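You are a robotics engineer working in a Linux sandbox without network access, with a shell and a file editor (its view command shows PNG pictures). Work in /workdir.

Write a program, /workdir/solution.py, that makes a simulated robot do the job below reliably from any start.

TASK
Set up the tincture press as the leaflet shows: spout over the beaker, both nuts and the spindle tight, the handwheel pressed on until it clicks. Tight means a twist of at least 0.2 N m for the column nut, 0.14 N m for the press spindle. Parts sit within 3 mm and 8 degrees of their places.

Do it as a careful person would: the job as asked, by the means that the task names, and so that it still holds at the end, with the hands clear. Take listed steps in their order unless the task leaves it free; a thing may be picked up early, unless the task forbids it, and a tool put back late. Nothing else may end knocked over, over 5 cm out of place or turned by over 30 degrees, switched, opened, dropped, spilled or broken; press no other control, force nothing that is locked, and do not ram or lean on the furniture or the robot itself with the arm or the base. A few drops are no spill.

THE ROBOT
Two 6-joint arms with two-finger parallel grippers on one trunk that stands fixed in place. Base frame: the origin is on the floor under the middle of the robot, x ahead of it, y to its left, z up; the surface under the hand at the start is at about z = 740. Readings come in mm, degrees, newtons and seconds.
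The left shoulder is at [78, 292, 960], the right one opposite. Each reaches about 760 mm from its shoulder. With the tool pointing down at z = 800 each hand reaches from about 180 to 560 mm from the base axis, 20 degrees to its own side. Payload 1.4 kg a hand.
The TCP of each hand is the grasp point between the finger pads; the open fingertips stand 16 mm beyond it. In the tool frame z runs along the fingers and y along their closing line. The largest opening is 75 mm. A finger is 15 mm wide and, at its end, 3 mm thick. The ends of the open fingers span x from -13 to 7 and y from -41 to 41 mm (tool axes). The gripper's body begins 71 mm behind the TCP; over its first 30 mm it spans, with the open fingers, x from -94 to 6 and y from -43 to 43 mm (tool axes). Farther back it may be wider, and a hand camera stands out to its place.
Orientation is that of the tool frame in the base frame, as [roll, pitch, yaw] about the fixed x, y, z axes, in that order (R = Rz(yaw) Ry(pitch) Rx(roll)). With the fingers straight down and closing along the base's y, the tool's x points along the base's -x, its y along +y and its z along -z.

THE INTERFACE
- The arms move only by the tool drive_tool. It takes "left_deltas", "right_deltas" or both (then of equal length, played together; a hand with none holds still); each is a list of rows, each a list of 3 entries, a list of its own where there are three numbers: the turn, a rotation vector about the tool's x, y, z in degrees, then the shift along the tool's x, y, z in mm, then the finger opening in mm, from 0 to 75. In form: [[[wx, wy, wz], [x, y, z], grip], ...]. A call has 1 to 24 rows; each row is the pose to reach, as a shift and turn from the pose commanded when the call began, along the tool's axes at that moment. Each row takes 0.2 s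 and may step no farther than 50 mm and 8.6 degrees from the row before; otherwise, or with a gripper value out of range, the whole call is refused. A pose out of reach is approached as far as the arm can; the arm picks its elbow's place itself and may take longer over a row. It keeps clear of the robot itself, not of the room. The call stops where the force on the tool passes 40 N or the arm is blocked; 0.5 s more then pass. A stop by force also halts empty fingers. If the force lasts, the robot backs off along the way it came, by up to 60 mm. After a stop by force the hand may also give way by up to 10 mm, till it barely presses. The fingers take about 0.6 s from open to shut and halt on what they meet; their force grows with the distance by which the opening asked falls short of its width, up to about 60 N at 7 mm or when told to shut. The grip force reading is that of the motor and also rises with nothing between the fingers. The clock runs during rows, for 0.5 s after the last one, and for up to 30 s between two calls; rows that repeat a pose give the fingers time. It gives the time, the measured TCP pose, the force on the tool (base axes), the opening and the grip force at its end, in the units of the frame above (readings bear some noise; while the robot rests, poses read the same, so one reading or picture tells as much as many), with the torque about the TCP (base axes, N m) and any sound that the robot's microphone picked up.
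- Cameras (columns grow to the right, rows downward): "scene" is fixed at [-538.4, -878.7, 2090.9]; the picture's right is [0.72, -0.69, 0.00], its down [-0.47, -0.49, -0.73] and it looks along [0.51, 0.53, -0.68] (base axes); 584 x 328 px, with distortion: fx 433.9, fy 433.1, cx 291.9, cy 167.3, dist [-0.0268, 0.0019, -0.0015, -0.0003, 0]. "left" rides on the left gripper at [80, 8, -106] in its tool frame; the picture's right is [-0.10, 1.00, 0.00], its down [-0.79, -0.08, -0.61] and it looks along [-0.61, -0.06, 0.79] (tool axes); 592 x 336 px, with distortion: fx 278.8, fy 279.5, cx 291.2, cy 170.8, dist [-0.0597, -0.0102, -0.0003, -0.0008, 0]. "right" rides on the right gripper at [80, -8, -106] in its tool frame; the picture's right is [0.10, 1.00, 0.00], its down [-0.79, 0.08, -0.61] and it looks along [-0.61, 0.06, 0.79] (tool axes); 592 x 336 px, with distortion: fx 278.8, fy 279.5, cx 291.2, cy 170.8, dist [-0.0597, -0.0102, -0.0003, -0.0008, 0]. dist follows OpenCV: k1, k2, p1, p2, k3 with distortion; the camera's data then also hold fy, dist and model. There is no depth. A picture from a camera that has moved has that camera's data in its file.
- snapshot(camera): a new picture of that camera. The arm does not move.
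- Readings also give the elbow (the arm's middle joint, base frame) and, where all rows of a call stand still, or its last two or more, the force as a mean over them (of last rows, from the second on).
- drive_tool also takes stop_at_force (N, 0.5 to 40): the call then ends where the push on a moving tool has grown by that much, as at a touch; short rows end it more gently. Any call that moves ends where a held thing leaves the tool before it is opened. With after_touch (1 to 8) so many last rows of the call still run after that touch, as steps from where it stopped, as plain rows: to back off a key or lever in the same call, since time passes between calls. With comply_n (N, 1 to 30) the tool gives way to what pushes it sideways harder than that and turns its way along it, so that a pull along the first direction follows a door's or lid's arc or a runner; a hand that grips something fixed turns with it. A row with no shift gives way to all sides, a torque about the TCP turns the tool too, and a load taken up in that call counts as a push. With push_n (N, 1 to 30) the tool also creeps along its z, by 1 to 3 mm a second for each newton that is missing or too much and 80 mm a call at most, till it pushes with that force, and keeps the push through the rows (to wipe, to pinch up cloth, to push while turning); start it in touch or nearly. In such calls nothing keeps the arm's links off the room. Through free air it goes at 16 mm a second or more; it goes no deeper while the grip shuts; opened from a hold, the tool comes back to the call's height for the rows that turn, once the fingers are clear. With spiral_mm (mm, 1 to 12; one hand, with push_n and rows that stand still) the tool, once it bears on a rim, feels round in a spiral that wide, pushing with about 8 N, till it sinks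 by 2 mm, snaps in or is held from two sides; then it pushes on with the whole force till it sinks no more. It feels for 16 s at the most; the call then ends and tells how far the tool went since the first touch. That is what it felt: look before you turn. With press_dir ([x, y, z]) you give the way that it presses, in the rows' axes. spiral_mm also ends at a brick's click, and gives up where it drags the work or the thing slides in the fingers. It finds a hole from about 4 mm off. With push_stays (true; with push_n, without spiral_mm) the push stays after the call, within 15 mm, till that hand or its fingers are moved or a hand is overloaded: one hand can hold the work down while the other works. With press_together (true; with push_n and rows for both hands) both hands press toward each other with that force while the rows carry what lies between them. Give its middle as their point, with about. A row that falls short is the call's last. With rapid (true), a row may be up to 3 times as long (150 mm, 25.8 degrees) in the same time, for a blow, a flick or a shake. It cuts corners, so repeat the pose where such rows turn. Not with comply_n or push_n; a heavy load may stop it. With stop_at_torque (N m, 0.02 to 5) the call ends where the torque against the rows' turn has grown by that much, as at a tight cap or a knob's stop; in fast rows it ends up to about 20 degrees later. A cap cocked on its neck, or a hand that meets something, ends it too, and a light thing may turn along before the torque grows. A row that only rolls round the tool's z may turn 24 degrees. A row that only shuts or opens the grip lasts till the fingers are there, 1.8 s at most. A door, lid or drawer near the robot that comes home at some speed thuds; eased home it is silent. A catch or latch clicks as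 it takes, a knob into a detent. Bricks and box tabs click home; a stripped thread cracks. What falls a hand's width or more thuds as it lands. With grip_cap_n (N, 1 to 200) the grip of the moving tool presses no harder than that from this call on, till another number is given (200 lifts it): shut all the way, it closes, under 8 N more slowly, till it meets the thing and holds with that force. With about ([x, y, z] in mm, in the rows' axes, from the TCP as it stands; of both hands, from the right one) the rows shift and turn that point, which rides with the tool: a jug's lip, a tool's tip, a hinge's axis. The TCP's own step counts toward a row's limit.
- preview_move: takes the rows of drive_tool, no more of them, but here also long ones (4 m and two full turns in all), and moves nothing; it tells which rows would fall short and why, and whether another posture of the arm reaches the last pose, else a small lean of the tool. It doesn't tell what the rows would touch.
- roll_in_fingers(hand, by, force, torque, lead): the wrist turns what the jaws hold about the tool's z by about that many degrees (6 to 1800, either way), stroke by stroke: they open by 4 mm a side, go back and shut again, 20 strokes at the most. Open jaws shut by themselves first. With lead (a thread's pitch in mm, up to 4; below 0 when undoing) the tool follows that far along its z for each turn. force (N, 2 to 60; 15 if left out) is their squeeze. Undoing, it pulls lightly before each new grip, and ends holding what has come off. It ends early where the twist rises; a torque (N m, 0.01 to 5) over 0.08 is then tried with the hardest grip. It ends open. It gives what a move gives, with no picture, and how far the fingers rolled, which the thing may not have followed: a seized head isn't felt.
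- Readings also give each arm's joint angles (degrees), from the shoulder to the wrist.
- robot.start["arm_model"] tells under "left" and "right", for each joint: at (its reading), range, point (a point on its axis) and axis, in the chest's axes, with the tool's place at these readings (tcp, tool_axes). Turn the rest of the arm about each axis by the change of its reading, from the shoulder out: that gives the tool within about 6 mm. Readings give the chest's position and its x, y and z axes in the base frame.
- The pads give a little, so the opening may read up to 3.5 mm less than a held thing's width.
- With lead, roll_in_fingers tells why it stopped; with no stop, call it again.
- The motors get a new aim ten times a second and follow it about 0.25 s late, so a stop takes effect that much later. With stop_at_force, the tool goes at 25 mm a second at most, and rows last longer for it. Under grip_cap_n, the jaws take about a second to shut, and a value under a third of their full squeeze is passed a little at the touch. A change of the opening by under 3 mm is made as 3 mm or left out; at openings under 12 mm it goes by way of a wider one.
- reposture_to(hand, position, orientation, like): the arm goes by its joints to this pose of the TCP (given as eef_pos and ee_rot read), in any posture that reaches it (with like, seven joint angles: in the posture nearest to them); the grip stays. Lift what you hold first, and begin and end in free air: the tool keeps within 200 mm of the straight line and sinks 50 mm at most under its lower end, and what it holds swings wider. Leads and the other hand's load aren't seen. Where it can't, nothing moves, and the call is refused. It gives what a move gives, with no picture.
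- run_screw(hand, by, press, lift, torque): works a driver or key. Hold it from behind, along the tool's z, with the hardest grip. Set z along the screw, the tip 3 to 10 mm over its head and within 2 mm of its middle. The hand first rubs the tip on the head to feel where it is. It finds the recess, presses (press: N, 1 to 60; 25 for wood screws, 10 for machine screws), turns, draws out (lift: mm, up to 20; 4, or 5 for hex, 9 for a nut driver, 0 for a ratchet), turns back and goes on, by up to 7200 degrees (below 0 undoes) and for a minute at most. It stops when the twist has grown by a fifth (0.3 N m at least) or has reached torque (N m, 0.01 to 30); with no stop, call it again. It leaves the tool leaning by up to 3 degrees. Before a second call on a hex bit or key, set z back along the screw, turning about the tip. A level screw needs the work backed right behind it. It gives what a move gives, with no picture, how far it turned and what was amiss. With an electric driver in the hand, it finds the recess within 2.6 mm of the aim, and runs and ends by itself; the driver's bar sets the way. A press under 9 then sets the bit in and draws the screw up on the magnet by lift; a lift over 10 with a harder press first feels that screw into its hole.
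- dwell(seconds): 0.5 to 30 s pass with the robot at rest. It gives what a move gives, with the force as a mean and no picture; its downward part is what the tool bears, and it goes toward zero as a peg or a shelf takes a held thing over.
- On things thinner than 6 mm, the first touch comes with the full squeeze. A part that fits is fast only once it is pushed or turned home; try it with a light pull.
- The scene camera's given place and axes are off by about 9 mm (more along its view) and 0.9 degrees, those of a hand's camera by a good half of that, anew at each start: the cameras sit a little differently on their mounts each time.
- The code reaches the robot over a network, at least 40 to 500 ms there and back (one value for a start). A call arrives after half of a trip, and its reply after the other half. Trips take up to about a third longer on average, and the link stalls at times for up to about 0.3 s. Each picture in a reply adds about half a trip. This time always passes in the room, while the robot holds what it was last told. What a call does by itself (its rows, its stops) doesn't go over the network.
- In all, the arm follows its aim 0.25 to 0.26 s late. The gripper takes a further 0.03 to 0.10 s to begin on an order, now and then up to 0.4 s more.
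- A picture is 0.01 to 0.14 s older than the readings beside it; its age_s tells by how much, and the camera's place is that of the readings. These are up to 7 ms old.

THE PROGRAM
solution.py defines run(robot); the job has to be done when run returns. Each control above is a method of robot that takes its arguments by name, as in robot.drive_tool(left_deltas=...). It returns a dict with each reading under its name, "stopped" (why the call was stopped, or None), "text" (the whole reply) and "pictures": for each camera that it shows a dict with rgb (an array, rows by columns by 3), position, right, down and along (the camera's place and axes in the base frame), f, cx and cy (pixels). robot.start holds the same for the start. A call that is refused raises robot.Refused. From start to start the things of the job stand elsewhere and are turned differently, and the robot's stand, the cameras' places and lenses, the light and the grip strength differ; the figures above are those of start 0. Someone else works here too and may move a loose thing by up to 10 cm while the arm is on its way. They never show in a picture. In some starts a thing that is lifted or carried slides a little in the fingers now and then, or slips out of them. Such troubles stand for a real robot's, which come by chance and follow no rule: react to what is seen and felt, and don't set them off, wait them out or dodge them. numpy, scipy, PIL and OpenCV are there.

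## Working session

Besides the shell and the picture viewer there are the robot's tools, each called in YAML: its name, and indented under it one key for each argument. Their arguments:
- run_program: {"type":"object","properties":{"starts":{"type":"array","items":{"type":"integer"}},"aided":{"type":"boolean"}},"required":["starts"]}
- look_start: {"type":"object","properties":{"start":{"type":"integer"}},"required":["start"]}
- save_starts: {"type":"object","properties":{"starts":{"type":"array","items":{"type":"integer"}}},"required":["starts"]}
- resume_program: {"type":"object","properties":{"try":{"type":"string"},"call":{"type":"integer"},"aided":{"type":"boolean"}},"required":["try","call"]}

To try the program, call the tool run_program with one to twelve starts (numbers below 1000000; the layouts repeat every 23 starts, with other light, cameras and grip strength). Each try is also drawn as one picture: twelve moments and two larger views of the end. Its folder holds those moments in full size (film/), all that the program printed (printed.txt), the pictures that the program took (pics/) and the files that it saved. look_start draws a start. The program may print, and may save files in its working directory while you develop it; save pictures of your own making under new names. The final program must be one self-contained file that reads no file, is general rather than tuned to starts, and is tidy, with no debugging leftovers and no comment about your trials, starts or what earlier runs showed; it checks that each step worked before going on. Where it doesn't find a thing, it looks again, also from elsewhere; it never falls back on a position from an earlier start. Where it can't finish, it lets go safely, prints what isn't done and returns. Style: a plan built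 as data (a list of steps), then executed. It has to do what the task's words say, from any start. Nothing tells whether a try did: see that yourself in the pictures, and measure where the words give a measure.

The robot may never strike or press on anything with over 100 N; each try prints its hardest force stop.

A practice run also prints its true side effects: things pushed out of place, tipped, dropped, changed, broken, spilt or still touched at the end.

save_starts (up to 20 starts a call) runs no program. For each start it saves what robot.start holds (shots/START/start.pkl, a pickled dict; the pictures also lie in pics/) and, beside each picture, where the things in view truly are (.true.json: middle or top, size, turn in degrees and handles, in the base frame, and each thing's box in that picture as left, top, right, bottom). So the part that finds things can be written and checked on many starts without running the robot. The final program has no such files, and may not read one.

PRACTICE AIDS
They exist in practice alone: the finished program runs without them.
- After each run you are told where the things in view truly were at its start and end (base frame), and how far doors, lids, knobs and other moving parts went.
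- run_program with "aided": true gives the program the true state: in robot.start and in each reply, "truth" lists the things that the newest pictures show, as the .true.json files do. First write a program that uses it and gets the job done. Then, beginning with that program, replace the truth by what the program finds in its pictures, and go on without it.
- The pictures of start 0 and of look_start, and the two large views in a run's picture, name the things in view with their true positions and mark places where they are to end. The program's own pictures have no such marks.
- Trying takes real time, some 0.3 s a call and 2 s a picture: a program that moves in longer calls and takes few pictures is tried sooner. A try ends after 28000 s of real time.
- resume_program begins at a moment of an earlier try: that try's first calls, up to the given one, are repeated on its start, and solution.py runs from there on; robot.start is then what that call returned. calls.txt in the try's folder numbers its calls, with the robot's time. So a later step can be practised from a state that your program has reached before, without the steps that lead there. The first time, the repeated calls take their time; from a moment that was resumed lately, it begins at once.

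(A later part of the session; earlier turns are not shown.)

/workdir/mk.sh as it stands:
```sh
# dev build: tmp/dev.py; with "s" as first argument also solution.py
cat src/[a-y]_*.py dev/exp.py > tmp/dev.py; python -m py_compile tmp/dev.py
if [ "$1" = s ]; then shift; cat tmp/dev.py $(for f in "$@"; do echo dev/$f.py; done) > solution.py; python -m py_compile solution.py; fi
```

run_program:
  starts: [70,71,72,73,74,75,76,77,78,79,80,81]
  aided: false

```text
start 70: the program ran to its end; ended at 2039 s after 927 calls; force stops 0; side effects: none; picture: runs/029_start70/film.png
truly, at the start (base frame, mm): press base middle [514.0, 48.0, 842.0], turned -100.0 degrees; small beaker middle [320.0, -152.0, 760.0], turned -14.0 degrees; drip pan middle [329.0, 124.0, 751.0], turned -101.0 degrees; drain plate middle [324.0, 252.0, 745.0], turned 129.0 degrees; press basket middle [426.0, 437.0, 775.0], turned -54.0 degrees; herb bundle middle [424.0, 261.0, 764.0], turned -23.0 degrees; press piston middle [369.0, 611.0, 755.0], turned -89.0 degrees; pressure block middle [305.0, -62.0, 752.0], turned 167.0 degrees; crossbar middle [599.0, -163.0, 751.0], turned -8.0 degrees; column nut middle [459.0, -165.0, 747.0], turned -91.0 degrees; column nut middle [642.0, 39.0, 747.0], turned -104.0 degrees; press spindle middle [428.0, -358.0, 751.0], turned -172.0 degrees; handwheel middle [307.0, -240.0, 749.0], turned 160.0 degrees; cleaning cloth middle [483.0, -642.0, 921.0], its own corners [[413.0, -564.0, 913.0], [409.0, -574.0, 919.0], [394.0, -582.0, 922.0], [418.0, -563.0, 929.0]], 27% lying open; screw rest middle [488.0, -250.0, 757.0], turned -90.0 degrees
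truly, at the end (base frame, mm): press base middle [366.0, -66.0, 842.0], turned -96.0 degrees; small beaker middle [320.0, -60.0, 780.0], turned 31.0 degrees; drip pan middle [375.0, -67.0, 813.0], turned -93.0 degrees; press basket middle [388.0, -67.0, 840.0], turned -159.0 degrees; press piston middle [388.0, -68.0, 878.0], turned 128.0 degrees; pressure block middle [387.0, -68.0, 895.0], turned 153.0 degrees; crossbar middle [388.0, -68.0, 929.0], turned 84.0 degrees; column nut middle [380.0, -140.0, 943.0], turned -168.0 degrees; column nut middle [395.0, 3.0, 943.0], turned -96.0 degrees; press spindle middle [388.0, -68.0, 946.0], turned -115.0 degrees; handwheel middle [388.0, -68.0, 985.0], turned 132.0 degrees; cleaning cloth middle [483.0, -642.0, 921.0], its own corners [[413.0, -564.0, 913.0], [409.0, -574.0, 919.0], [394.0, -582.0, 922.0], [418.0, -563.0, 929.0]], 27% lying open; screw rest middle [488.0, -250.0, 757.0], turned -90.0 degrees
Done: find the parts
Done: draw the base near
Done: stand the beaker in the brass ring
Done: set the drip pan in the steel ring, its spout over the beaker
Done: lay the drain plate on the pan's pin
Done: stand the basket round the plate
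Setback: stopped in row 6 (left hand): the held thing left the tool; the commanded pose is now the measured one
Done: put the herb bundle in the basket
Done: put the piston in the basket
Done: set the pressure block on the piston
Done: draw the base nearer
Done: lay the crossbar on the columns
Done: tighten the first column nut
Done: tighten the second column nut
Done: screw the spindle in tight
Done: press the handwheel on until it clicks
Done: take the hands clear
The press is set up.

start 71: the program ran to its end; ended at 2169 s after 1035 calls; force stops 0; side effects: none; picture: runs/029_start71/film.png
truly, at the start (base frame, mm): press base middle [510.0, 94.0, 842.0], turned -28.0 degrees; small beaker middle [315.0, -173.0, 760.0], turned 21.0 degrees; drip pan middle [480.0, 417.0, 751.0], turned 88.0 degrees; drain plate middle [462.0, 275.0, 745.0], turned -165.0 degrees; press basket middle [341.0, 338.0, 775.0], turned -93.0 degrees; herb bundle middle [301.0, 255.0, 764.0], turned 97.0 degrees; press piston middle [638.0, 395.0, 755.0], turned -11.0 degrees; pressure block middle [333.0, 66.0, 752.0], turned -158.0 degrees; crossbar middle [491.0, -413.0, 751.0], turned 179.0 degrees; column nut middle [622.0, -183.0, 747.0], turned -74.0 degrees; column nut middle [438.0, -75.0, 747.0], turned 142.0 degrees; press spindle middle [405.0, -199.0, 751.0], turned 36.0 degrees; handwheel middle [752.0, -247.0, 749.0], turned 39.0 degrees; screw rest middle [488.0, -300.0, 757.0], turned -90.0 degrees; cleaning cloth middle [483.0, -692.0, 921.0], its own corners [[413.0, -614.0, 913.0], [409.0, -624.0, 919.0], [394.0, -632.0, 922.0], [418.0, -613.0, 929.0]], 27% lying open
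truly, at the end (base frame, mm): press base middle [391.0, 84.0, 842.0], turned -2.0 degrees; small beaker middle [390.0, 38.0, 780.0], turned 147.0 degrees; drip pan middle [391.0, 94.0, 813.0], turned -4.0 degrees; press basket middle [391.0, 106.0, 840.0], turned -155.0 degrees; press piston middle [391.0, 106.0, 878.0], turned -32.0 degrees; pressure block middle [391.0, 106.0, 895.0], turned -85.0 degrees; crossbar middle [392.0, 105.0, 929.0], turned -2.0 degrees; column nut middle [320.0, 108.0, 943.0], turned -43.0 degrees; column nut middle [464.0, 103.0, 943.0], turned 171.0 degrees; press spindle middle [392.0, 105.0, 946.0], turned -145.0 degrees; handwheel middle [392.0, 105.0, 985.0], turned 70.0 degrees; screw rest middle [488.0, -300.0, 757.0], turned -90.0 degrees; cleaning cloth middle [483.0, -692.0, 921.0], its own corners [[413.0, -614.0, 913.0], [409.0, -624.0, 919.0], [394.0, -632.0, 922.0], [418.0, -613.0, 929.0]], 27% lying open
Done: find the parts
Done: draw the base near
Done: stand the beaker in the brass ring
Done: set the drip pan in the steel ring, its spout over the beaker
Done: lay the drain plate on the pan's pin
Done: stand the basket round the plate
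Done: put the herb bundle in the basket
Done: put the piston in the basket
Done: set the pressure block on the piston
Done: draw the base nearer
Done: lay the crossbar on the columns
Done: tighten the first column nut
Done: tighten the second column nut
Done: screw the spindle in tight
Done: press the handwheel on until it clicks
Done: take the hands clear
The press is set up.

start 72: the program ran to its end; ended at 2323 s after 1122 calls; force stops 0; side effects: none; picture: runs/029_start72/film.png
truly, at the start (base frame, mm): press base middle [547.0, 18.0, 842.0], turned 20.0 degrees; small beaker middle [651.0, -156.0, 760.0], turned -12.0 degrees; drip pan middle [316.0, 167.0, 751.0], turned 162.0 degrees; drain plate middle [304.0, -59.0, 745.0], turned -176.0 degrees; press basket middle [534.0, 318.0, 775.0], turned 159.0 degrees; herb bundle middle [617.0, 270.0, 764.0], turned -10.0 degrees; press piston middle [348.0, 337.0, 755.0], turned 60.0 degrees; pressure block middle [512.0, 226.0, 752.0], turned 28.0 degrees; crossbar middle [689.0, -333.0, 751.0], turned 56.0 degrees; column nut middle [519.0, -170.0, 747.0], turned -107.0 degrees; column nut middle [372.0, -65.0, 747.0], turned 80.0 degrees; press spindle middle [400.0, -153.0, 751.0], turned 163.0 degrees; handwheel middle [313.0, -307.0, 749.0], turned -81.0 degrees; screw rest middle [488.0, -350.0, 757.0], turned -90.0 degrees
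truly, at the end (base frame, mm): press base middle [401.0, -41.0, 842.0], turned -18.0 degrees; small beaker middle [387.0, -84.0, 780.0], turned 43.0 degrees; drip pan middle [404.0, -31.0, 813.0], turned -16.0 degrees; press basket middle [406.0, -19.0, 840.0], turned 134.0 degrees; press piston middle [407.0, -19.0, 878.0], turned -9.0 degrees; pressure block middle [407.0, -19.0, 894.0], turned -8.0 degrees; crossbar middle [407.0, -19.0, 929.0], turned -18.0 degrees; column nut middle [476.0, -41.0, 943.0], turned -40.0 degrees; column nut middle [339.0, 2.0, 943.0], turned 107.0 degrees; press spindle middle [407.0, -19.0, 946.0], turned 68.0 degrees; handwheel middle [407.0, -19.0, 985.0], turned 23.0 degrees; screw rest middle [488.0, -350.0, 757.0], turned -90.0 degrees
Done: find the parts
Done: draw the base near
Done: stand the beaker in the brass ring
Done: set the drip pan in the steel ring, its spout over the beaker
Done: lay the drain plate on the pan's pin
Done: stand the basket round the plate
Done: put the herb bundle in the basket
Done: put the piston in the basket
Done: set the pressure block on the piston
Done: draw the base nearer
Setback: stopped in row 7 (right hand): the held thing left the tool; the commanded pose is now the measured one
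Done: lay the crossbar on the columns
Done: tighten the first column nut
Done: tighten the second column nut
Setback: something holds the arm back
Setback: something holds the arm back
Setback: something holds the arm back
Done: screw the spindle in tight
Done: press the handwheel on until it clicks
Done: take the hands clear
The press is set up.

start 73: the program ran to its end; ended at 2815 s after 1158 calls; force stops 0; side effects: none; picture: runs/029_start73/film.png
truly, at the start (base frame, mm): press base middle [504.0, -65.0, 842.0], turned -73.0 degrees; small beaker middle [346.0, -319.0, 760.0], turned 0.0 degrees; drip pan middle [601.0, 209.0, 751.0], turned 104.0 degrees; drain plate middle [671.0, -67.0, 745.0], turned -101.0 degrees; press basket middle [622.0, 316.0, 775.0], turned -110.0 degrees; herb bundle middle [551.0, 99.0, 764.0], turned 101.0 degrees; press piston middle [452.0, 194.0, 755.0], turned -87.0 degrees; pressure block middle [471.0, 334.0, 752.0], turned -9.0 degrees; crossbar middle [727.0, -391.0, 751.0], turned 90.0 degrees; column nut middle [520.0, -250.0, 747.0], turned 165.0 degrees; column nut middle [370.0, -118.0, 747.0], turned 91.0 degrees; press spindle middle [383.0, -215.0, 751.0], turned -174.0 degrees; handwheel middle [428.0, -318.0, 749.0], turned -64.0 degrees; screw rest middle [538.0, -400.0, 757.0], turned -90.0 degrees
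truly, at the end (base frame, mm): press base middle [443.0, -119.0, 842.0], turned -100.0 degrees; small beaker middle [398.0, -111.0, 780.0], turned 37.0 degrees; drip pan middle [454.0, -121.0, 813.0], turned -101.0 degrees; press basket middle [467.0, -124.0, 840.0], turned -103.0 degrees; press piston middle [466.0, -123.0, 878.0], turned -138.0 degrees; pressure block middle [466.0, -123.0, 895.0], turned -18.0 degrees; crossbar middle [465.0, -123.0, 929.0], turned -100.0 degrees; column nut middle [453.0, -194.0, 943.0], turned -151.0 degrees; column nut middle [477.0, -52.0, 943.0], turned 105.0 degrees; press spindle middle [465.0, -123.0, 946.0], turned -136.0 degrees; handwheel middle [465.0, -123.0, 985.0], turned -113.0 degrees; screw rest middle [538.0, -400.0, 757.0], turned -90.0 degrees
Done: find the parts
Done: draw the base near
Done: stand the beaker in the brass ring
Done: set the drip pan in the steel ring, its spout over the beaker
Done: lay the drain plate on the pan's pin
Done: stand the basket round the plate
Done: put the herb bundle in the basket
Done: put the piston in the basket
Done: set the pressure block on the piston
Done: draw the base nearer
Done: lay the crossbar on the columns
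Done: tighten the first column nut
Setback: the nut has turned too far in the fingers
Done: tighten the second column nut
Done: screw the spindle in tight
Done: press the handwheel on until it clicks
Done: take the hands clear
The press is set up.

start 74: the program ran to its end; ended at 2231 s after 977 calls; force stops 0; side effects: none; picture: runs/029_start74/film.png
truly, at the start (base frame, mm): press base middle [577.0, 186.0, 842.0], turned 93.0 degrees; small beaker middle [339.0, 196.0, 760.0], turned -171.0 degrees; drip pan middle [496.0, 541.0, 751.0], turned -165.0 degrees; drain plate middle [358.0, 278.0, 745.0], turned -173.0 degrees; press basket middle [642.0, 528.0, 775.0], turned 123.0 degrees; herb bundle middle [396.0, 536.0, 764.0], turned 35.0 degrees; press piston middle [531.0, 389.0, 755.0], turned 131.0 degrees; pressure block middle [435.0, 228.0, 752.0], turned 30.0 degrees; crossbar middle [695.0, -113.0, 751.0], turned -152.0 degrees; column nut middle [440.0, -297.0, 747.0], turned 69.0 degrees; column nut middle [577.0, -15.0, 747.0], turned 124.0 degrees; press spindle middle [471.0, 26.0, 751.0], turned 93.0 degrees; handwheel middle [405.0, -35.0, 749.0], turned -99.0 degrees; screw rest middle [538.0, -150.0, 757.0], turned -90.0 degrees
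truly, at the end (base frame, mm): press base middle [441.0, 221.0, 842.0], turned 108.0 degrees; small beaker middle [485.0, 235.0, 780.0], turned -180.0 degrees; drip pan middle [432.0, 218.0, 813.0], turned 108.0 degrees; press basket middle [421.0, 215.0, 840.0], turned 121.0 degrees; press piston middle [421.0, 214.0, 878.0], turned 130.0 degrees; pressure block middle [421.0, 214.0, 895.0], turned 46.0 degrees; crossbar middle [421.0, 214.0, 929.0], turned 108.0 degrees; column nut middle [443.0, 146.0, 943.0], turned 152.0 degrees; column nut middle [398.0, 283.0, 943.0], turned -172.0 degrees; press spindle middle [421.0, 214.0, 946.0], turned -138.0 degrees; handwheel middle [421.0, 214.0, 985.0], turned -66.0 degrees; cleaning cloth middle [533.0, -542.0, 921.0], its own corners [[463.0, -464.0, 913.0], [459.0, -474.0, 919.0], [444.0, -482.0, 922.0], [468.0, -463.0, 929.0]], 27% lying open; screw rest middle [538.0, -150.0, 757.0], turned -90.0 degrees
Done: find the parts
Done: draw the base near
Done: stand the beaker in the brass ring
Done: set the drip pan in the steel ring, its spout over the beaker
Done: lay the drain plate on the pan's pin
Done: stand the basket round the plate
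Done: put the herb bundle in the basket
Done: put the piston in the basket
Done: set the pressure block on the piston
Done: draw the base nearer
Done: lay the crossbar on the columns
Done: tighten the first column nut
Done: tighten the second column nut
Done: screw the spindle in tight
Done: press the handwheel on until it clicks
Done: take the hands clear
The press is set up.

start 75: the program ran to its end; ended at 306 s after 165 calls; force stops 0; side effects: none; picture: runs/029_start75/film.png
truly, at the start (base frame, mm): press base middle [456.0, -224.0, 842.0], turned -92.0 degrees; small beaker middle [319.0, -277.0, 760.0], turned 102.0 degrees; drip pan middle [288.0, -17.0, 751.0], turned -2.0 degrees; drain plate middle [390.0, -24.0, 745.0], turned 71.0 degrees; press basket middle [311.0, -125.0, 775.0], turned -125.0 degrees; herb bundle middle [431.0, 301.0, 764.0], turned -116.0 degrees; press piston middle [484.0, 94.0, 755.0], turned 105.0 degrees; pressure block middle [230.0, -182.0, 752.0], turned 180.0 degrees; crossbar middle [643.0, -544.0, 751.0], turned 157.0 degrees; column nut middle [589.0, -201.0, 747.0], turned -50.0 degrees; column nut middle [581.0, -285.0, 747.0], turned 37.0 degrees; press spindle middle [288.0, -357.0, 751.0], turned -139.0 degrees; handwheel middle [334.0, -458.0, 749.0], turned 54.0 degrees; screw rest middle [438.0, -550.0, 757.0], turned -90.0 degrees; leaflet middle [762.0, -191.0, 873.0], turned -94.0 degrees
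truly, at the end (base frame, mm): press base middle [456.0, -224.0, 842.0], turned -92.0 degrees; small beaker middle [410.0, -223.0, 780.0], turned 32.0 degrees; drip pan middle [465.0, -224.0, 813.0], turned -95.0 degrees; drain plate middle [469.0, -227.0, 815.0], turned 49.0 degrees; press basket middle [311.0, -125.0, 775.0], turned -125.0 degrees; herb bundle middle [431.0, 301.0, 764.0], turned -116.0 degrees; press piston middle [484.0, 94.0, 755.0], turned 105.0 degrees; pressure block middle [230.0, -182.0, 752.0], turned 180.0 degrees; crossbar middle [643.0, -544.0, 751.0], turned 157.0 degrees; column nut middle [589.0, -201.0, 747.0], turned -50.0 degrees; column nut middle [581.0, -285.0, 747.0], turned 37.0 degrees; press spindle middle [288.0, -357.0, 751.0], turned -139.0 degrees; handwheel middle [334.0, -458.0, 749.0], turned 54.0 degrees; screw rest middle [438.0, -550.0, 757.0], turned -90.0 degrees
Done: find the parts
Done: draw the base near
Done: stand the beaker in the brass ring
Done: set the drip pan in the steel ring, its spout over the beaker
Setback: the plate sits askew
Setback: the arms cannot get there
Setback: the arms cannot get there
Setback: the arms cannot get there
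Setback: the arms cannot get there
Not done: lay the drain plate on the pan's pin; stand the basket round the plate; put the herb bundle in the basket; put the piston in the basket; set the pressure block on the piston; lay the crossbar on the columns; tighten the first column nut; tighten the second column nut; screw the spindle in tight; press the handwheel on until it clicks

start 76: the program ran to its end; ended at 2516 s after 1252 calls; force stops 0; side effects: none; picture: runs/029_start76/film.png
truly, at the start (base frame, mm): press base middle [431.0, -457.0, 842.0], turned 43.0 degrees; small beaker middle [407.0, -268.0, 760.0], turned 124.0 degrees; drip pan middle [694.0, -313.0, 751.0], turned -39.0 degrees; drain plate middle [764.0, -200.0, 745.0], turned 55.0 degrees; press basket middle [637.0, -213.0, 775.0], turned 130.0 degrees; herb bundle middle [534.0, -302.0, 764.0], turned -48.0 degrees; press piston middle [450.0, -91.0, 755.0], turned -17.0 degrees; pressure block middle [554.0, -194.0, 752.0], turned 45.0 degrees; crossbar middle [240.0, -749.0, 751.0], turned 40.0 degrees; column nut middle [491.0, -582.0, 747.0], turned 86.0 degrees; column nut middle [285.0, -526.0, 747.0], turned -108.0 degrees; press spindle middle [425.0, -632.0, 751.0], turned -136.0 degrees; handwheel middle [259.0, -362.0, 749.0], turned -36.0 degrees; screw rest middle [168.0, -663.0, 757.0], turned -135.0 degrees
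truly, at the end (base frame, mm): press base middle [419.0, -258.0, 842.0], turned 66.0 degrees; small beaker middle [461.0, -277.0, 780.0], turned 156.0 degrees; drip pan middle [410.0, -254.0, 813.0], turned 65.0 degrees; press basket middle [398.0, -249.0, 840.0], turned 5.0 degrees; press piston middle [399.0, -249.0, 878.0], turned -91.0 degrees; pressure block middle [398.0, -249.0, 895.0], turned -14.0 degrees; crossbar middle [399.0, -248.0, 929.0], turned -115.0 degrees; column nut middle [369.0, -314.0, 944.0], turned 141.0 degrees; column nut middle [428.0, -183.0, 943.0], turned -101.0 degrees; press spindle middle [398.0, -248.0, 946.0], turned -131.0 degrees; handwheel middle [399.0, -248.0, 985.0], turned -115.0 degrees; screw rest middle [168.0, -663.0, 757.0], turned -135.0 degrees
Done: find the parts
Done: draw the base near
Done: stand the beaker in the brass ring
Done: set the drip pan in the steel ring, its spout over the beaker
Done: lay the drain plate on the pan's pin
Done: stand the basket round the plate
Done: put the herb bundle in the basket
Done: put the piston in the basket
Done: set the pressure block on the piston
Done: draw the base nearer
Setback: the bar would not go in
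Setback: the bar would not go in
Done: lay the crossbar on the columns
Done: tighten the first column nut
Done: tighten the second column nut
Done: screw the spindle in tight
Done: press the handwheel on until it clicks
Done: take the hands clear
The press is set up.

start 77: the program ran to its end; ended at 2601 s after 1156 calls; force stops 0; side effects: none; picture: runs/029_start77/film.png
truly, at the start (base frame, mm): press base middle [483.0, -76.0, 842.0], turned -169.0 degrees; small beaker middle [265.0, -365.0, 760.0], turned -138.0 degrees; drip pan middle [399.0, 174.0, 751.0], turned 89.0 degrees; drain plate middle [355.0, 294.0, 745.0], turned 87.0 degrees; press basket middle [536.0, 345.0, 775.0], turned -160.0 degrees; herb bundle middle [284.0, -114.0, 764.0], turned 66.0 degrees; press piston middle [537.0, 152.0, 755.0], turned -118.0 degrees; pressure block middle [296.0, 88.0, 752.0], turned -105.0 degrees; crossbar middle [589.0, -502.0, 751.0], turned 36.0 degrees; column nut middle [355.0, -543.0, 747.0], turned -129.0 degrees; column nut middle [597.0, -246.0, 747.0], turned 3.0 degrees; press spindle middle [329.0, -289.0, 751.0], turned 19.0 degrees; handwheel middle [526.0, -252.0, 749.0], turned 74.0 degrees; screw rest middle [438.0, -450.0, 757.0], turned -90.0 degrees; cleaning cloth middle [433.0, -842.0, 921.0], its own corners [[363.0, -764.0, 913.0], [359.0, -774.0, 919.0], [344.0, -782.0, 922.0], [368.0, -763.0, 929.0]], 27% lying open
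truly, at the end (base frame, mm): press base middle [386.0, -99.0, 842.0], turned 159.0 degrees; small beaker middle [402.0, -57.0, 780.0], turned -18.0 degrees; drip pan middle [382.0, -109.0, 813.0], turned 161.0 degrees; press basket middle [378.0, -121.0, 840.0], turned 161.0 degrees; press piston middle [378.0, -121.0, 878.0], turned 147.0 degrees; pressure block middle [377.0, -121.0, 895.0], turned 163.0 degrees; crossbar middle [377.0, -120.0, 929.0], turned -21.0 degrees; column nut middle [445.0, -146.0, 943.0], turned -43.0 degrees; column nut middle [311.0, -94.0, 943.0], turned 44.0 degrees; press spindle middle [377.0, -120.0, 946.0], turned -118.0 degrees; handwheel middle [377.0, -120.0, 985.0], turned 98.0 degrees; screw rest middle [438.0, -450.0, 757.0], turned -90.0 degrees
Done: find the parts
Done: draw the base near
Setback: the beaker has turned too far in the fingers
Done: stand the beaker in the brass ring
Done: set the drip pan in the steel ring, its spout over the beaker
Done: lay the drain plate on the pan's pin
Done: stand the basket round the plate
Done: put the herb bundle in the basket
Done: put the piston in the basket
Done: set the pressure block on the piston
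Done: draw the base nearer
Setback: the bar would not go in
Setback: the bar would not go in
Done: lay the crossbar on the columns
Done: tighten the first column nut
Done: tighten the second column nut
Done: screw the spindle in tight
Done: press the handwheel on until it clicks
Done: take the hands clear
The press is set up.

start 78: the program ran to its end; ended at 2629 s after 1008 calls; force stops 0; side effects: none; picture: runs/029_start78/film.png
truly, at the start (base frame, mm): press base middle [535.0, -46.0, 842.0], turned 4.0 degrees; small beaker middle [394.0, -415.0, 760.0], turned 147.0 degrees; drip pan middle [539.0, 172.0, 751.0], turned -155.0 degrees; drain plate middle [312.0, 409.0, 745.0], turned -147.0 degrees; press basket middle [510.0, 473.0, 775.0], turned 13.0 degrees; herb bundle middle [432.0, 228.0, 764.0], turned 174.0 degrees; press piston middle [685.0, 271.0, 755.0], turned -4.0 degrees; pressure block middle [302.0, 208.0, 752.0], turned -46.0 degrees; crossbar middle [607.0, -455.0, 751.0], turned -103.0 degrees; column nut middle [519.0, -435.0, 747.0], turned 58.0 degrees; column nut middle [303.0, -368.0, 747.0], turned 60.0 degrees; press spindle middle [340.0, -232.0, 751.0], turned 84.0 degrees; handwheel middle [337.0, -30.0, 749.0], turned 162.0 degrees; screw rest middle [488.0, -350.0, 757.0], turned -90.0 degrees
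truly, at the end (base frame, mm): press base middle [400.0, -109.0, 842.0], turned 61.0 degrees; small beaker middle [440.0, -132.0, 780.0], turned -39.0 degrees; drip pan middle [391.0, -104.0, 813.0], turned 62.0 degrees; press basket middle [380.0, -98.0, 840.0], turned 38.0 degrees; press piston middle [381.0, -98.0, 878.0], turned -28.0 degrees; pressure block middle [380.0, -98.0, 895.0], turned 23.0 degrees; crossbar middle [381.0, -99.0, 929.0], turned 61.0 degrees; column nut middle [346.0, -161.0, 943.0], turned 163.0 degrees; column nut middle [416.0, -36.0, 943.0], turned -151.0 degrees; press spindle middle [381.0, -99.0, 946.0], turned -97.0 degrees; handwheel middle [381.0, -99.0, 985.0], turned 116.0 degrees; screw rest middle [488.0, -350.0, 757.0], turned -90.0 degrees
Done: find the parts
Done: draw the base near
Done: stand the beaker in the brass ring
Done: set the drip pan in the steel ring, its spout over the beaker
Done: lay the drain plate on the pan's pin
Done: stand the basket round the plate
Done: put the herb bundle in the basket
Done: put the piston in the basket
Done: set the pressure block on the piston
Done: draw the base nearer
Done: lay the crossbar on the columns
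Done: tighten the first column nut
Done: tighten the second column nut
Done: screw the spindle in tight
Done: press the handwheel on until it clicks
Done: take the hands clear
The press is set up.

start 79: the program ran to its end; ended at 2015 s after 904 calls; force stops 0; side effects: none; picture: runs/029_start79/film.png
truly, at the start (base frame, mm): press base middle [508.0, -84.0, 842.0], turned -138.0 degrees; small beaker middle [496.0, -271.0, 760.0], turned -36.0 degrees; drip pan middle [507.0, 129.0, 751.0], turned 160.0 degrees; drain plate middle [360.0, 336.0, 745.0], turned -131.0 degrees; press basket middle [566.0, 254.0, 775.0], turned 30.0 degrees; herb bundle middle [586.0, 399.0, 764.0], turned -16.0 degrees; press piston middle [461.0, 349.0, 755.0], turned 150.0 degrees; pressure block middle [335.0, 199.0, 752.0], turned -31.0 degrees; crossbar middle [607.0, -323.0, 751.0], turned -83.0 degrees; column nut middle [304.0, -140.0, 747.0], turned -6.0 degrees; column nut middle [411.0, -328.0, 747.0], turned -165.0 degrees; press spindle middle [337.0, -278.0, 751.0], turned 110.0 degrees; handwheel middle [361.0, -418.0, 749.0], turned 69.0 degrees; screw rest middle [488.0, -400.0, 757.0], turned -90.0 degrees
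truly, at the end (base frame, mm): press base middle [377.0, -42.0, 842.0], turned -95.0 degrees; small beaker middle [332.0, -39.0, 780.0], turned -41.0 degrees; drip pan middle [387.0, -43.0, 813.0], turned -95.0 degrees; press basket middle [398.0, -43.0, 840.0], turned -73.0 degrees; press piston middle [398.0, -43.0, 878.0], turned 72.0 degrees; pressure block middle [398.0, -43.0, 895.0], turned -77.0 degrees; crossbar middle [399.0, -44.0, 929.0], turned 85.0 degrees; column nut middle [405.0, 28.0, 943.0], turned 1.0 degrees; column nut middle [393.0, -116.0, 943.0], turned -84.0 degrees; press spindle middle [399.0, -44.0, 946.0], turned -116.0 degrees; handwheel middle [399.0, -44.0, 985.0], turned 143.0 degrees; screw rest middle [488.0, -400.0, 757.0], turned -90.0 degrees
Done: find the parts
Done: draw the base near
Done: stand the beaker in the brass ring
Done: set the drip pan in the steel ring, its spout over the beaker
Done: lay the drain plate on the pan's pin
Done: stand the basket round the plate
Done: put the herb bundle in the basket
Done: put the piston in the basket
Done: set the pressure block on the piston
Done: draw the base nearer
Done: lay the crossbar on the columns
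Done: tighten the first column nut
Done: tighten the second column nut
Done: screw the spindle in tight
Done: press the handwheel on until it clicks
Done: take the hands clear
The press is set up.

start 80: the program ran to its end; ended at 2328 s after 1014 calls; force stops 0; side effects: none; picture: runs/029_start80/film.png
truly, at the start (base frame, mm): press base middle [408.0, -182.0, 842.0], turned 89.0 degrees; small beaker middle [343.0, -454.0, 760.0], turned -3.0 degrees; drip pan middle [582.0, 44.0, 751.0], turned -99.0 degrees; drain plate middle [413.0, 131.0, 745.0], turned 91.0 degrees; press basket middle [409.0, 241.0, 775.0], turned -102.0 degrees; herb bundle middle [505.0, 148.0, 764.0], turned -7.0 degrees; press piston middle [694.0, 183.0, 755.0], turned 78.0 degrees; pressure block middle [489.0, -8.0, 752.0], turned -180.0 degrees; crossbar middle [540.0, -347.0, 751.0], turned 104.0 degrees; column nut middle [575.0, -206.0, 747.0], turned 123.0 degrees; column nut middle [287.0, -152.0, 747.0], turned 85.0 degrees; press spindle middle [710.0, -406.0, 751.0], turned 59.0 degrees; handwheel middle [448.0, -606.0, 749.0], turned -143.0 degrees; screw rest middle [488.0, -500.0, 757.0], turned -90.0 degrees
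truly, at the end (base frame, mm): press base middle [373.0, -75.0, 842.0], turned 70.0 degrees; small beaker middle [415.0, -91.0, 780.0], turned 81.0 degrees; drip pan middle [363.0, -72.0, 813.0], turned 70.0 degrees; press basket middle [351.0, -67.0, 840.0], turned 168.0 degrees; press piston middle [351.0, -66.0, 878.0], turned 45.0 degrees; pressure block middle [351.0, -66.0, 894.0], turned -112.0 degrees; crossbar middle [352.0, -67.0, 929.0], turned -110.0 degrees; column nut middle [377.0, 0.0, 943.0], turned 172.0 degrees; column nut middle [328.0, -135.0, 943.0], turned 80.0 degrees; press spindle middle [352.0, -67.0, 946.0], turned -139.0 degrees; handwheel middle [352.0, -67.0, 985.0], turned -43.0 degrees; screw rest middle [488.0, -500.0, 757.0], turned -90.0 degrees
Done: find the parts
Done: draw the base near
Done: stand the beaker in the brass ring
Done: set the drip pan in the steel ring, its spout over the beaker
Done: lay the drain plate on the pan's pin
Done: stand the basket round the plate
Done: put the herb bundle in the basket
Done: put the piston in the basket
Done: set the pressure block on the piston
Done: draw the base nearer
Done: lay the crossbar on the columns
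Done: tighten the first column nut
Done: tighten the second column nut
Done: screw the spindle in tight
Done: press the handwheel on until it clicks
Done: take the hands clear
The press is set up.

start 81: the program ran to its end; ended at 2336 s after 1072 calls; force stops 0; side effects: none; picture: runs/029_start81/film.png
truly, at the start (base frame, mm): press base middle [573.0, -32.0, 842.0], turned 88.0 degrees; small beaker middle [352.0, -413.0, 760.0], turned -69.0 degrees; drip pan middle [389.0, -9.0, 751.0], turned -117.0 degrees; drain plate middle [397.0, 118.0, 745.0], turned 15.0 degrees; press basket middle [377.0, 353.0, 775.0], turned -174.0 degrees; herb bundle middle [481.0, 128.0, 764.0], turned -10.0 degrees; press piston middle [677.0, 216.0, 755.0], turned 4.0 degrees; pressure block middle [495.0, 344.0, 752.0], turned 3.0 degrees; crossbar middle [607.0, -290.0, 751.0], turned -89.0 degrees; column nut middle [427.0, -479.0, 747.0], turned -91.0 degrees; column nut middle [538.0, -239.0, 747.0], turned -46.0 degrees; press spindle middle [378.0, -121.0, 751.0], turned 170.0 degrees; handwheel middle [409.0, -223.0, 749.0], turned 25.0 degrees; screw rest middle [488.0, -400.0, 757.0], turned -90.0 degrees
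truly, at the end (base frame, mm): press base middle [437.0, -92.0, 842.0], turned 107.0 degrees; small beaker middle [481.0, -78.0, 780.0], turned 74.0 degrees; drip pan middle [428.0, -95.0, 813.0], turned 105.0 degrees; press basket middle [415.0, -98.0, 840.0], turned 121.0 degrees; press piston middle [416.0, -98.0, 878.0], turned -3.0 degrees; pressure block middle [416.0, -98.0, 895.0], turned -86.0 degrees; crossbar middle [416.0, -99.0, 929.0], turned 107.0 degrees; column nut middle [437.0, -167.0, 943.0], turned -30.0 degrees; column nut middle [395.0, -29.0, 943.0], turned 2.0 degrees; press spindle middle [416.0, -99.0, 946.0], turned -150.0 degrees; handwheel middle [416.0, -99.0, 985.0], turned 22.0 degrees; screw rest middle [488.0, -400.0, 757.0], turned -90.0 degrees
Done: find the parts
Done: draw the base near
Done: stand the beaker in the brass ring
Done: set the drip pan in the steel ring, its spout over the beaker
Done: lay the drain plate on the pan's pin
Done: stand the basket round the plate
Done: put the herb bundle in the basket
Done: put the piston in the basket
Done: set the pressure block on the piston
Done: draw the base nearer
Done: lay the crossbar on the columns
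Done: tighten the first column nut
Done: tighten the second column nut
Done: screw the spindle in tight
Done: press the handwheel on until it clicks
Done: take the hands clear
The press is set up.
```

```bash
cd /workdir; ls runs/029_start75 runs/029_start75/pics | head -80; tail -40 runs/029_start75/calls.txt | cut -c1-160
```

```text
runs/029_start75:
calls.txt
film
film.png
pics
printed.txt
solution.py

runs/029_start75/pics:
000_left.json
000_left.png
000_right.json
000_right.png
000_scene.json
000_scene.png
004_left.json
004_left.png
006_right.json
006_right.png
008_left.json
008_left.png
009_right.json
009_right.png
011_left.json
011_left.png
012_right.json
012_right.png
015_left.json
015_left.png
016_right.json
016_right.png
018_left.json
018_left.png
019_right.json
019_right.png
023_right.json
023_right.png
027_right.json
027_right.png
029_right.json
029_right.png
032_right.json
032_right.png
036_right.json
036_right.png
041_right.json
041_right.png
042_left.json
042_left.png
045_right.json
045_right.png
046_left.json
046_left.png
049_right.json
049_right.png
050_left.json
050_left.png
052_right.json
052_right.png
053_left.json
053_left.png
056_right.json
056_right.png
057_left.json
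057_left.png
061_left.json
061_left.png
062_right.json
062_right.png
066_right.json
066_right.png
069_right.json
069_right.png
072_right.json
072_right.png
075_right.json
075_right.png
078_right.json
078_right.png
084_right.json
126 241.9 s drive_tool
127 242.0 s snapshot
128 242.2 s snapshot
129 243.5 s drive_tool
130 247.5 s drive_tool
131 247.6 s snapshot
132 247.7 s snapshot
133 249.1 s drive_tool
134 253.3 s drive_tool
135 253.4 s snapshot
136 253.6 s snapshot
137 254.8 s drive_tool
138 258.8 s drive_tool
139 258.9 s snapshot
140 259.0 s snapshot
141 260.2 s drive_tool
142 261.2 s drive_tool
143 262.4 s drive_tool
144 263.6 s drive_tool
145 265.0 s drive_tool
146 266.2 s drive_tool
147 267.4 s drive_tool
148 268.8 s drive_tool
149 270.4 s drive_tool
150 270.5 s snapshot
151 270.7 s snapshot
152 275.2 s drive_tool
153 277.5 s drive_tool
154 277.6 s snapshot
155 278.9 s drive_tool
156 279.9 s drive_tool
157 284.8 s drive_tool
158 285.8 s drive_tool
159 290.9 s drive_tool
160 291.9 s drive_tool
161 297.0 s drive_tool
162 298.0 s drive_tool
163 302.9 s drive_tool
164 303.9 s drive_tool
165 306.2 s drive_tool
```

View /workdir/runs/029_start75/film.png

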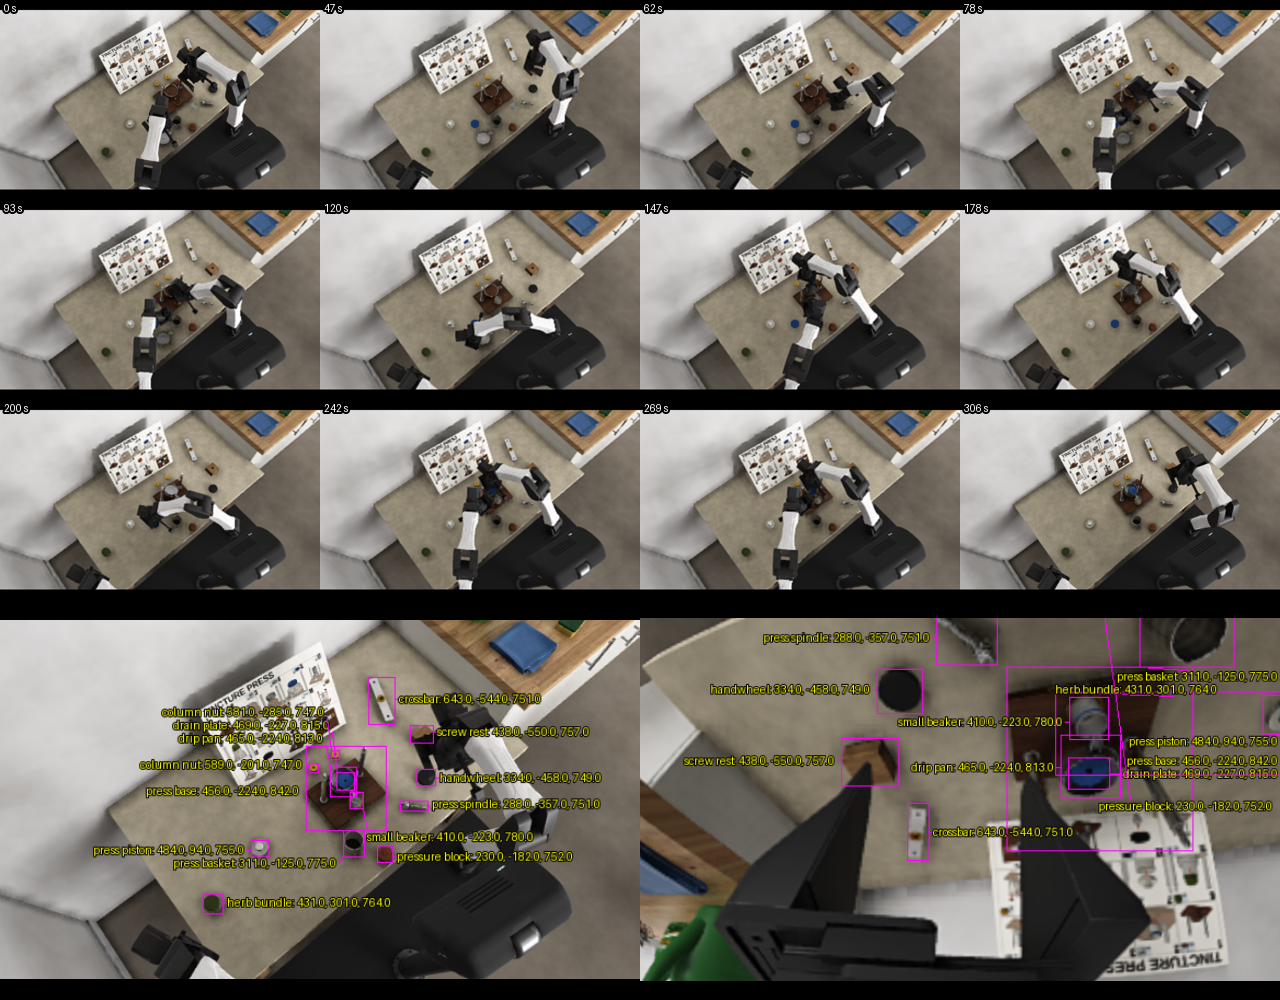

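```bash
cd /workdir; ls runs/029_start75/pics | grep png | tail -28 | tr '\n' ' '; cat dev/ld.py | head -40; python - <<'E'
import cv2,numpy as np,glob
fs=sorted(glob.glob('runs/029_start75/pics/1[2-5]*.png'))
ims=[]
for f in fs:
    im=cv2.imread(f)
    b=(im[...,0].astype(int)-im[...,2])>50
    ys,xs=np.nonzero(cv2.erode(b.astype(np.uint8),np.ones((3,3),np.uint8)))
    cx,cy=(int(np.median(xs)),int(np.median(ys))) if len(xs) else (296,168)
    r=110 if 'right' in f else 60
    c=cv2.getRectSubPix(im,(2*r,2*r),(cx,cy)); c=cv2.resize(c,(300,300),interpolation=cv2.INTER_CUBIC)
    cv2.putText(c,f[-13:-4],(3,14),0,0.5,(0,255,255),1); ims.append(c)
while len(ims)%5: ims.append(0*ims[0])
cv2.imwrite('tmp/a.png',np.vstack([np.hstack(ims[i:i+5]) for i in range(0,len(ims),5)]))
E
```

```text
117_right.png 119_right.png 123_right.png 127_right.png 128_left.png 130_right.png 131_left.png 133_right.png 134_left.png 137_right.png 138_left.png 140_right.png 141_left.png 143_right.png 144_left.png 146_right.png 147_left.png 150_right.png 151_left.png 154_right.png 155_left.png 158_right.png 159_left.png 163_right.png 164_left.png 175_left.png 176_right.png 179_right.png # load saved states of a run: from ld import *; w=state('018_start0',123)
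import os;os.environ['OPENBLAS_NUM_THREADS']='1'
import sys,glob,pickle,time;sys.path.insert(0,'/workdir/dev')
_cwd=os.getcwd();os.chdir('/workdir/tmp')
exec(compile(''.join(open(f).read() for f in sorted(glob.glob('/workdir/src/[a-y]_*.py'))),'/workdir/tmp/dev.py','exec'))
_src=open('/workdir/dev/exp.py').read();exec(_src[_src.index('class Up('):_src.index('def keep(')]);os.chdir(_cwd)
from truth import load,KIND
from PIL import Image
np.set_printoptions(precision=2,suppress=True,linewidth=220)
def folder(run):return run if '/' in run else f'/workdir/runs/{run}'
def picfile(run,n):
    snaps=[int(l.split()[0]) for l in open(f'{folder(run)}/calls.txt') if 'snapshot' in l]
    pics=sorted([f for f in glob.glob(f'{folder(run)}/pics/*.png') if 'scene' not in f and not f.split('/')[-1].startswith('000')],key=lambda f:int(f.split('/')[-1].split('_')[0]))
    return pics[snaps.index(n)-len(snaps)]
def state(run,n):
    u=Up(open(f'{folder(run)}/'+(f's{n:04d}.pkl' if isinstance(n,int) else n+'.pkl'),'rb'));u.link=None;d=u.load();w=d['w'];w.truth=d['truth'];w.room.arms={a.side:a for a in w.arms};w.seats={}
    for s in d['seats'] or ():w.seats[s.kind+('2' if s.kind in w.seats else '')]=s
    if 'mock' not in run and isinstance(n,int):
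        for i,o in enumerate(w.views):
            v=w.views[i]=View(load(picfile(run,o.n)),o.stance);v.cover_robot(v.arm.other.stance);v.supports=getattr(o,'supports',{})
    return w
def overlay(v,things,S=2,gam=.7,cov=False):
    im=cv2.resize((255*(v.rgb/255.)**gam).astype(np.uint8),None,fx=S,fy=S,interpolation=cv2.INTER_CUBIC)
    if cov:
        for c in cv2.findContours((v.free_depth<FAR).astype(np.uint8),cv2.RETR_LIST,cv2.CHAIN_APPROX_SIMPLE)[0]:cv2.polylines(im,[c*S],True,(255,255,0))
    for t in things:
        P,D,w=v.outline(t,things)
        if not len(P):continue
        T=t.pose;uv,n,m=v.linearise(inverse(v.camera()),apply(T,P),D@T[:3,:3].T);d,c=v.find_edges(uv,n,w,2)
        for p,ok in zip(uv,(c>.2)&(np.abs(d)<1.2)):cv2.circle(im,tuple(((p+.5)*S-.5).round().astype(int).tolist()),1,(0,255,0) if ok else (255,0,0),-1)
    return im[::-1,::-1]
def crop(v,things,at,half=(100,70),S=3):
    u=(v.size-1-v.pixels(at)).round().astype(int);u=np.clip(u,half,v.size-half)
    return overlay(v,things,S)[S*(u[1]-half[1]):S*(u[1]+half[1]),S*(u[0]-half[0]):S*(u[0]+half[0])]
def tile(ims,cols,out='/workdir/tmp/a.png'):
    ims=list(ims)+[0*ims[0]]*(-len(ims)%cols);Image.fromarray(np.vstack([np.hstack(ims[i:i+cols]) for i in range(0,len(ims),cols)])).save(out)
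def plan_view(w,extra=(),S=.6):
    im=np.full((int(800*S),int(1500*S),3),255,np.uint8);f=lambda P:np.c_[(750-P[:,1])*S,(850-P[:,0])*S].round().astype(np.int32)
    for t in w.things:cv2.polylines(im,[cv2.convexHull(f(t.skin))],True,(0,0,0));cv2.putText(im,t.kind,tuple(f(t.middle[None])[0].tolist()),0,.4,(200,0,0))
    for P in extra:cv2.polylines(im,[cv2.convexHull(f(P))],True,(0,160,0))
```

View /workdir/tmp/a.png

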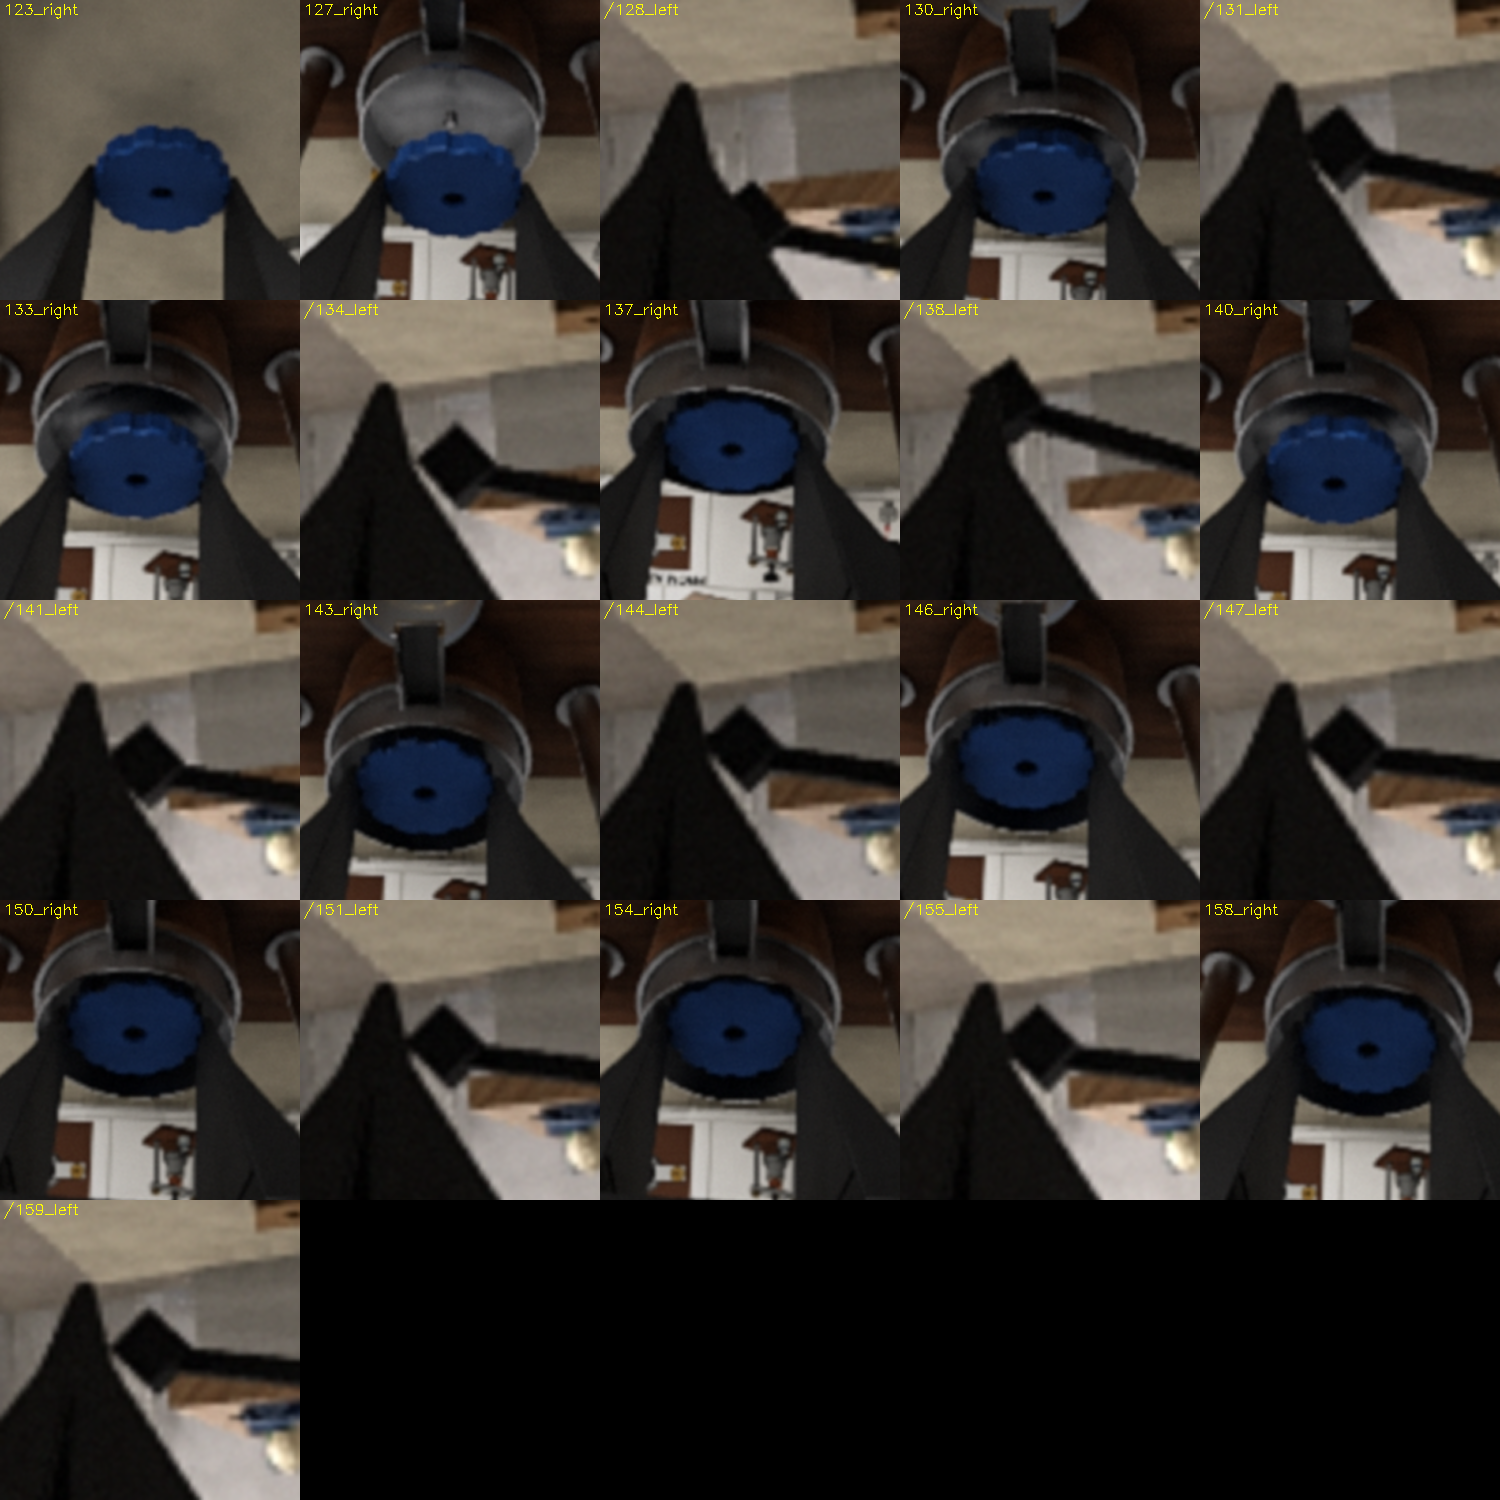

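```bash
cd /workdir; cp solution.py old/solution_029.py; ls dev; cat dev/nt.sh; echo 'W.steps=range(5)' > dev/s5.py; sh mk.sh s s5; tail -2 solution.py
```

```text
ba.py
dr.py
e1.py
e2.py
e3.py
exp.py
finger.py
fit.py
kin0.py
lay.py
ld.py
lib0.py
mk2.sh
mock.py
mt.sh
nt.sh
off.py
pf.py
rp.py
sh.py
shapes0.py
sheet.py
sv.py
truth.py
vis0.py
x1.py
x10.py
x11.py
x12.py
x2.py
x3.py
x4.py
x5.py
x5a.py
x6.py
x7.py
x8.py
x9.py
# usage: nt.sh RUN START FROM TO [all]; notes between two call numbers
awk -v a=$3 -v b=$4 '$1>=a && $1<=b' runs/$1_start$2/notes.txt | { if [ -z "$5" ]; then grep -v "stops so far: [0-9]*\(, the hardest at [0-9]* N\)*$\| see \|  search \|> search\|let_go"; else cat; fi; } | sed 's/^ *\([0-9]*\) *[0-9]* /\1 /;s/  */ /g;s/\[ /[/g;s/\.\]/]/g;s/\. / /g' | cut -c1-${C:-170}
traced(Carrier,'slip_off',lambda w,r,a:f'open{a.opening} '+' '.join(f"{t['name'][-5:]} z{t['centre'][2]-740:.0f} t{t['tilt']}" for t in W.r.last if t['name'] in('drip pan','drain plate')))
W.steps=range(5)
```

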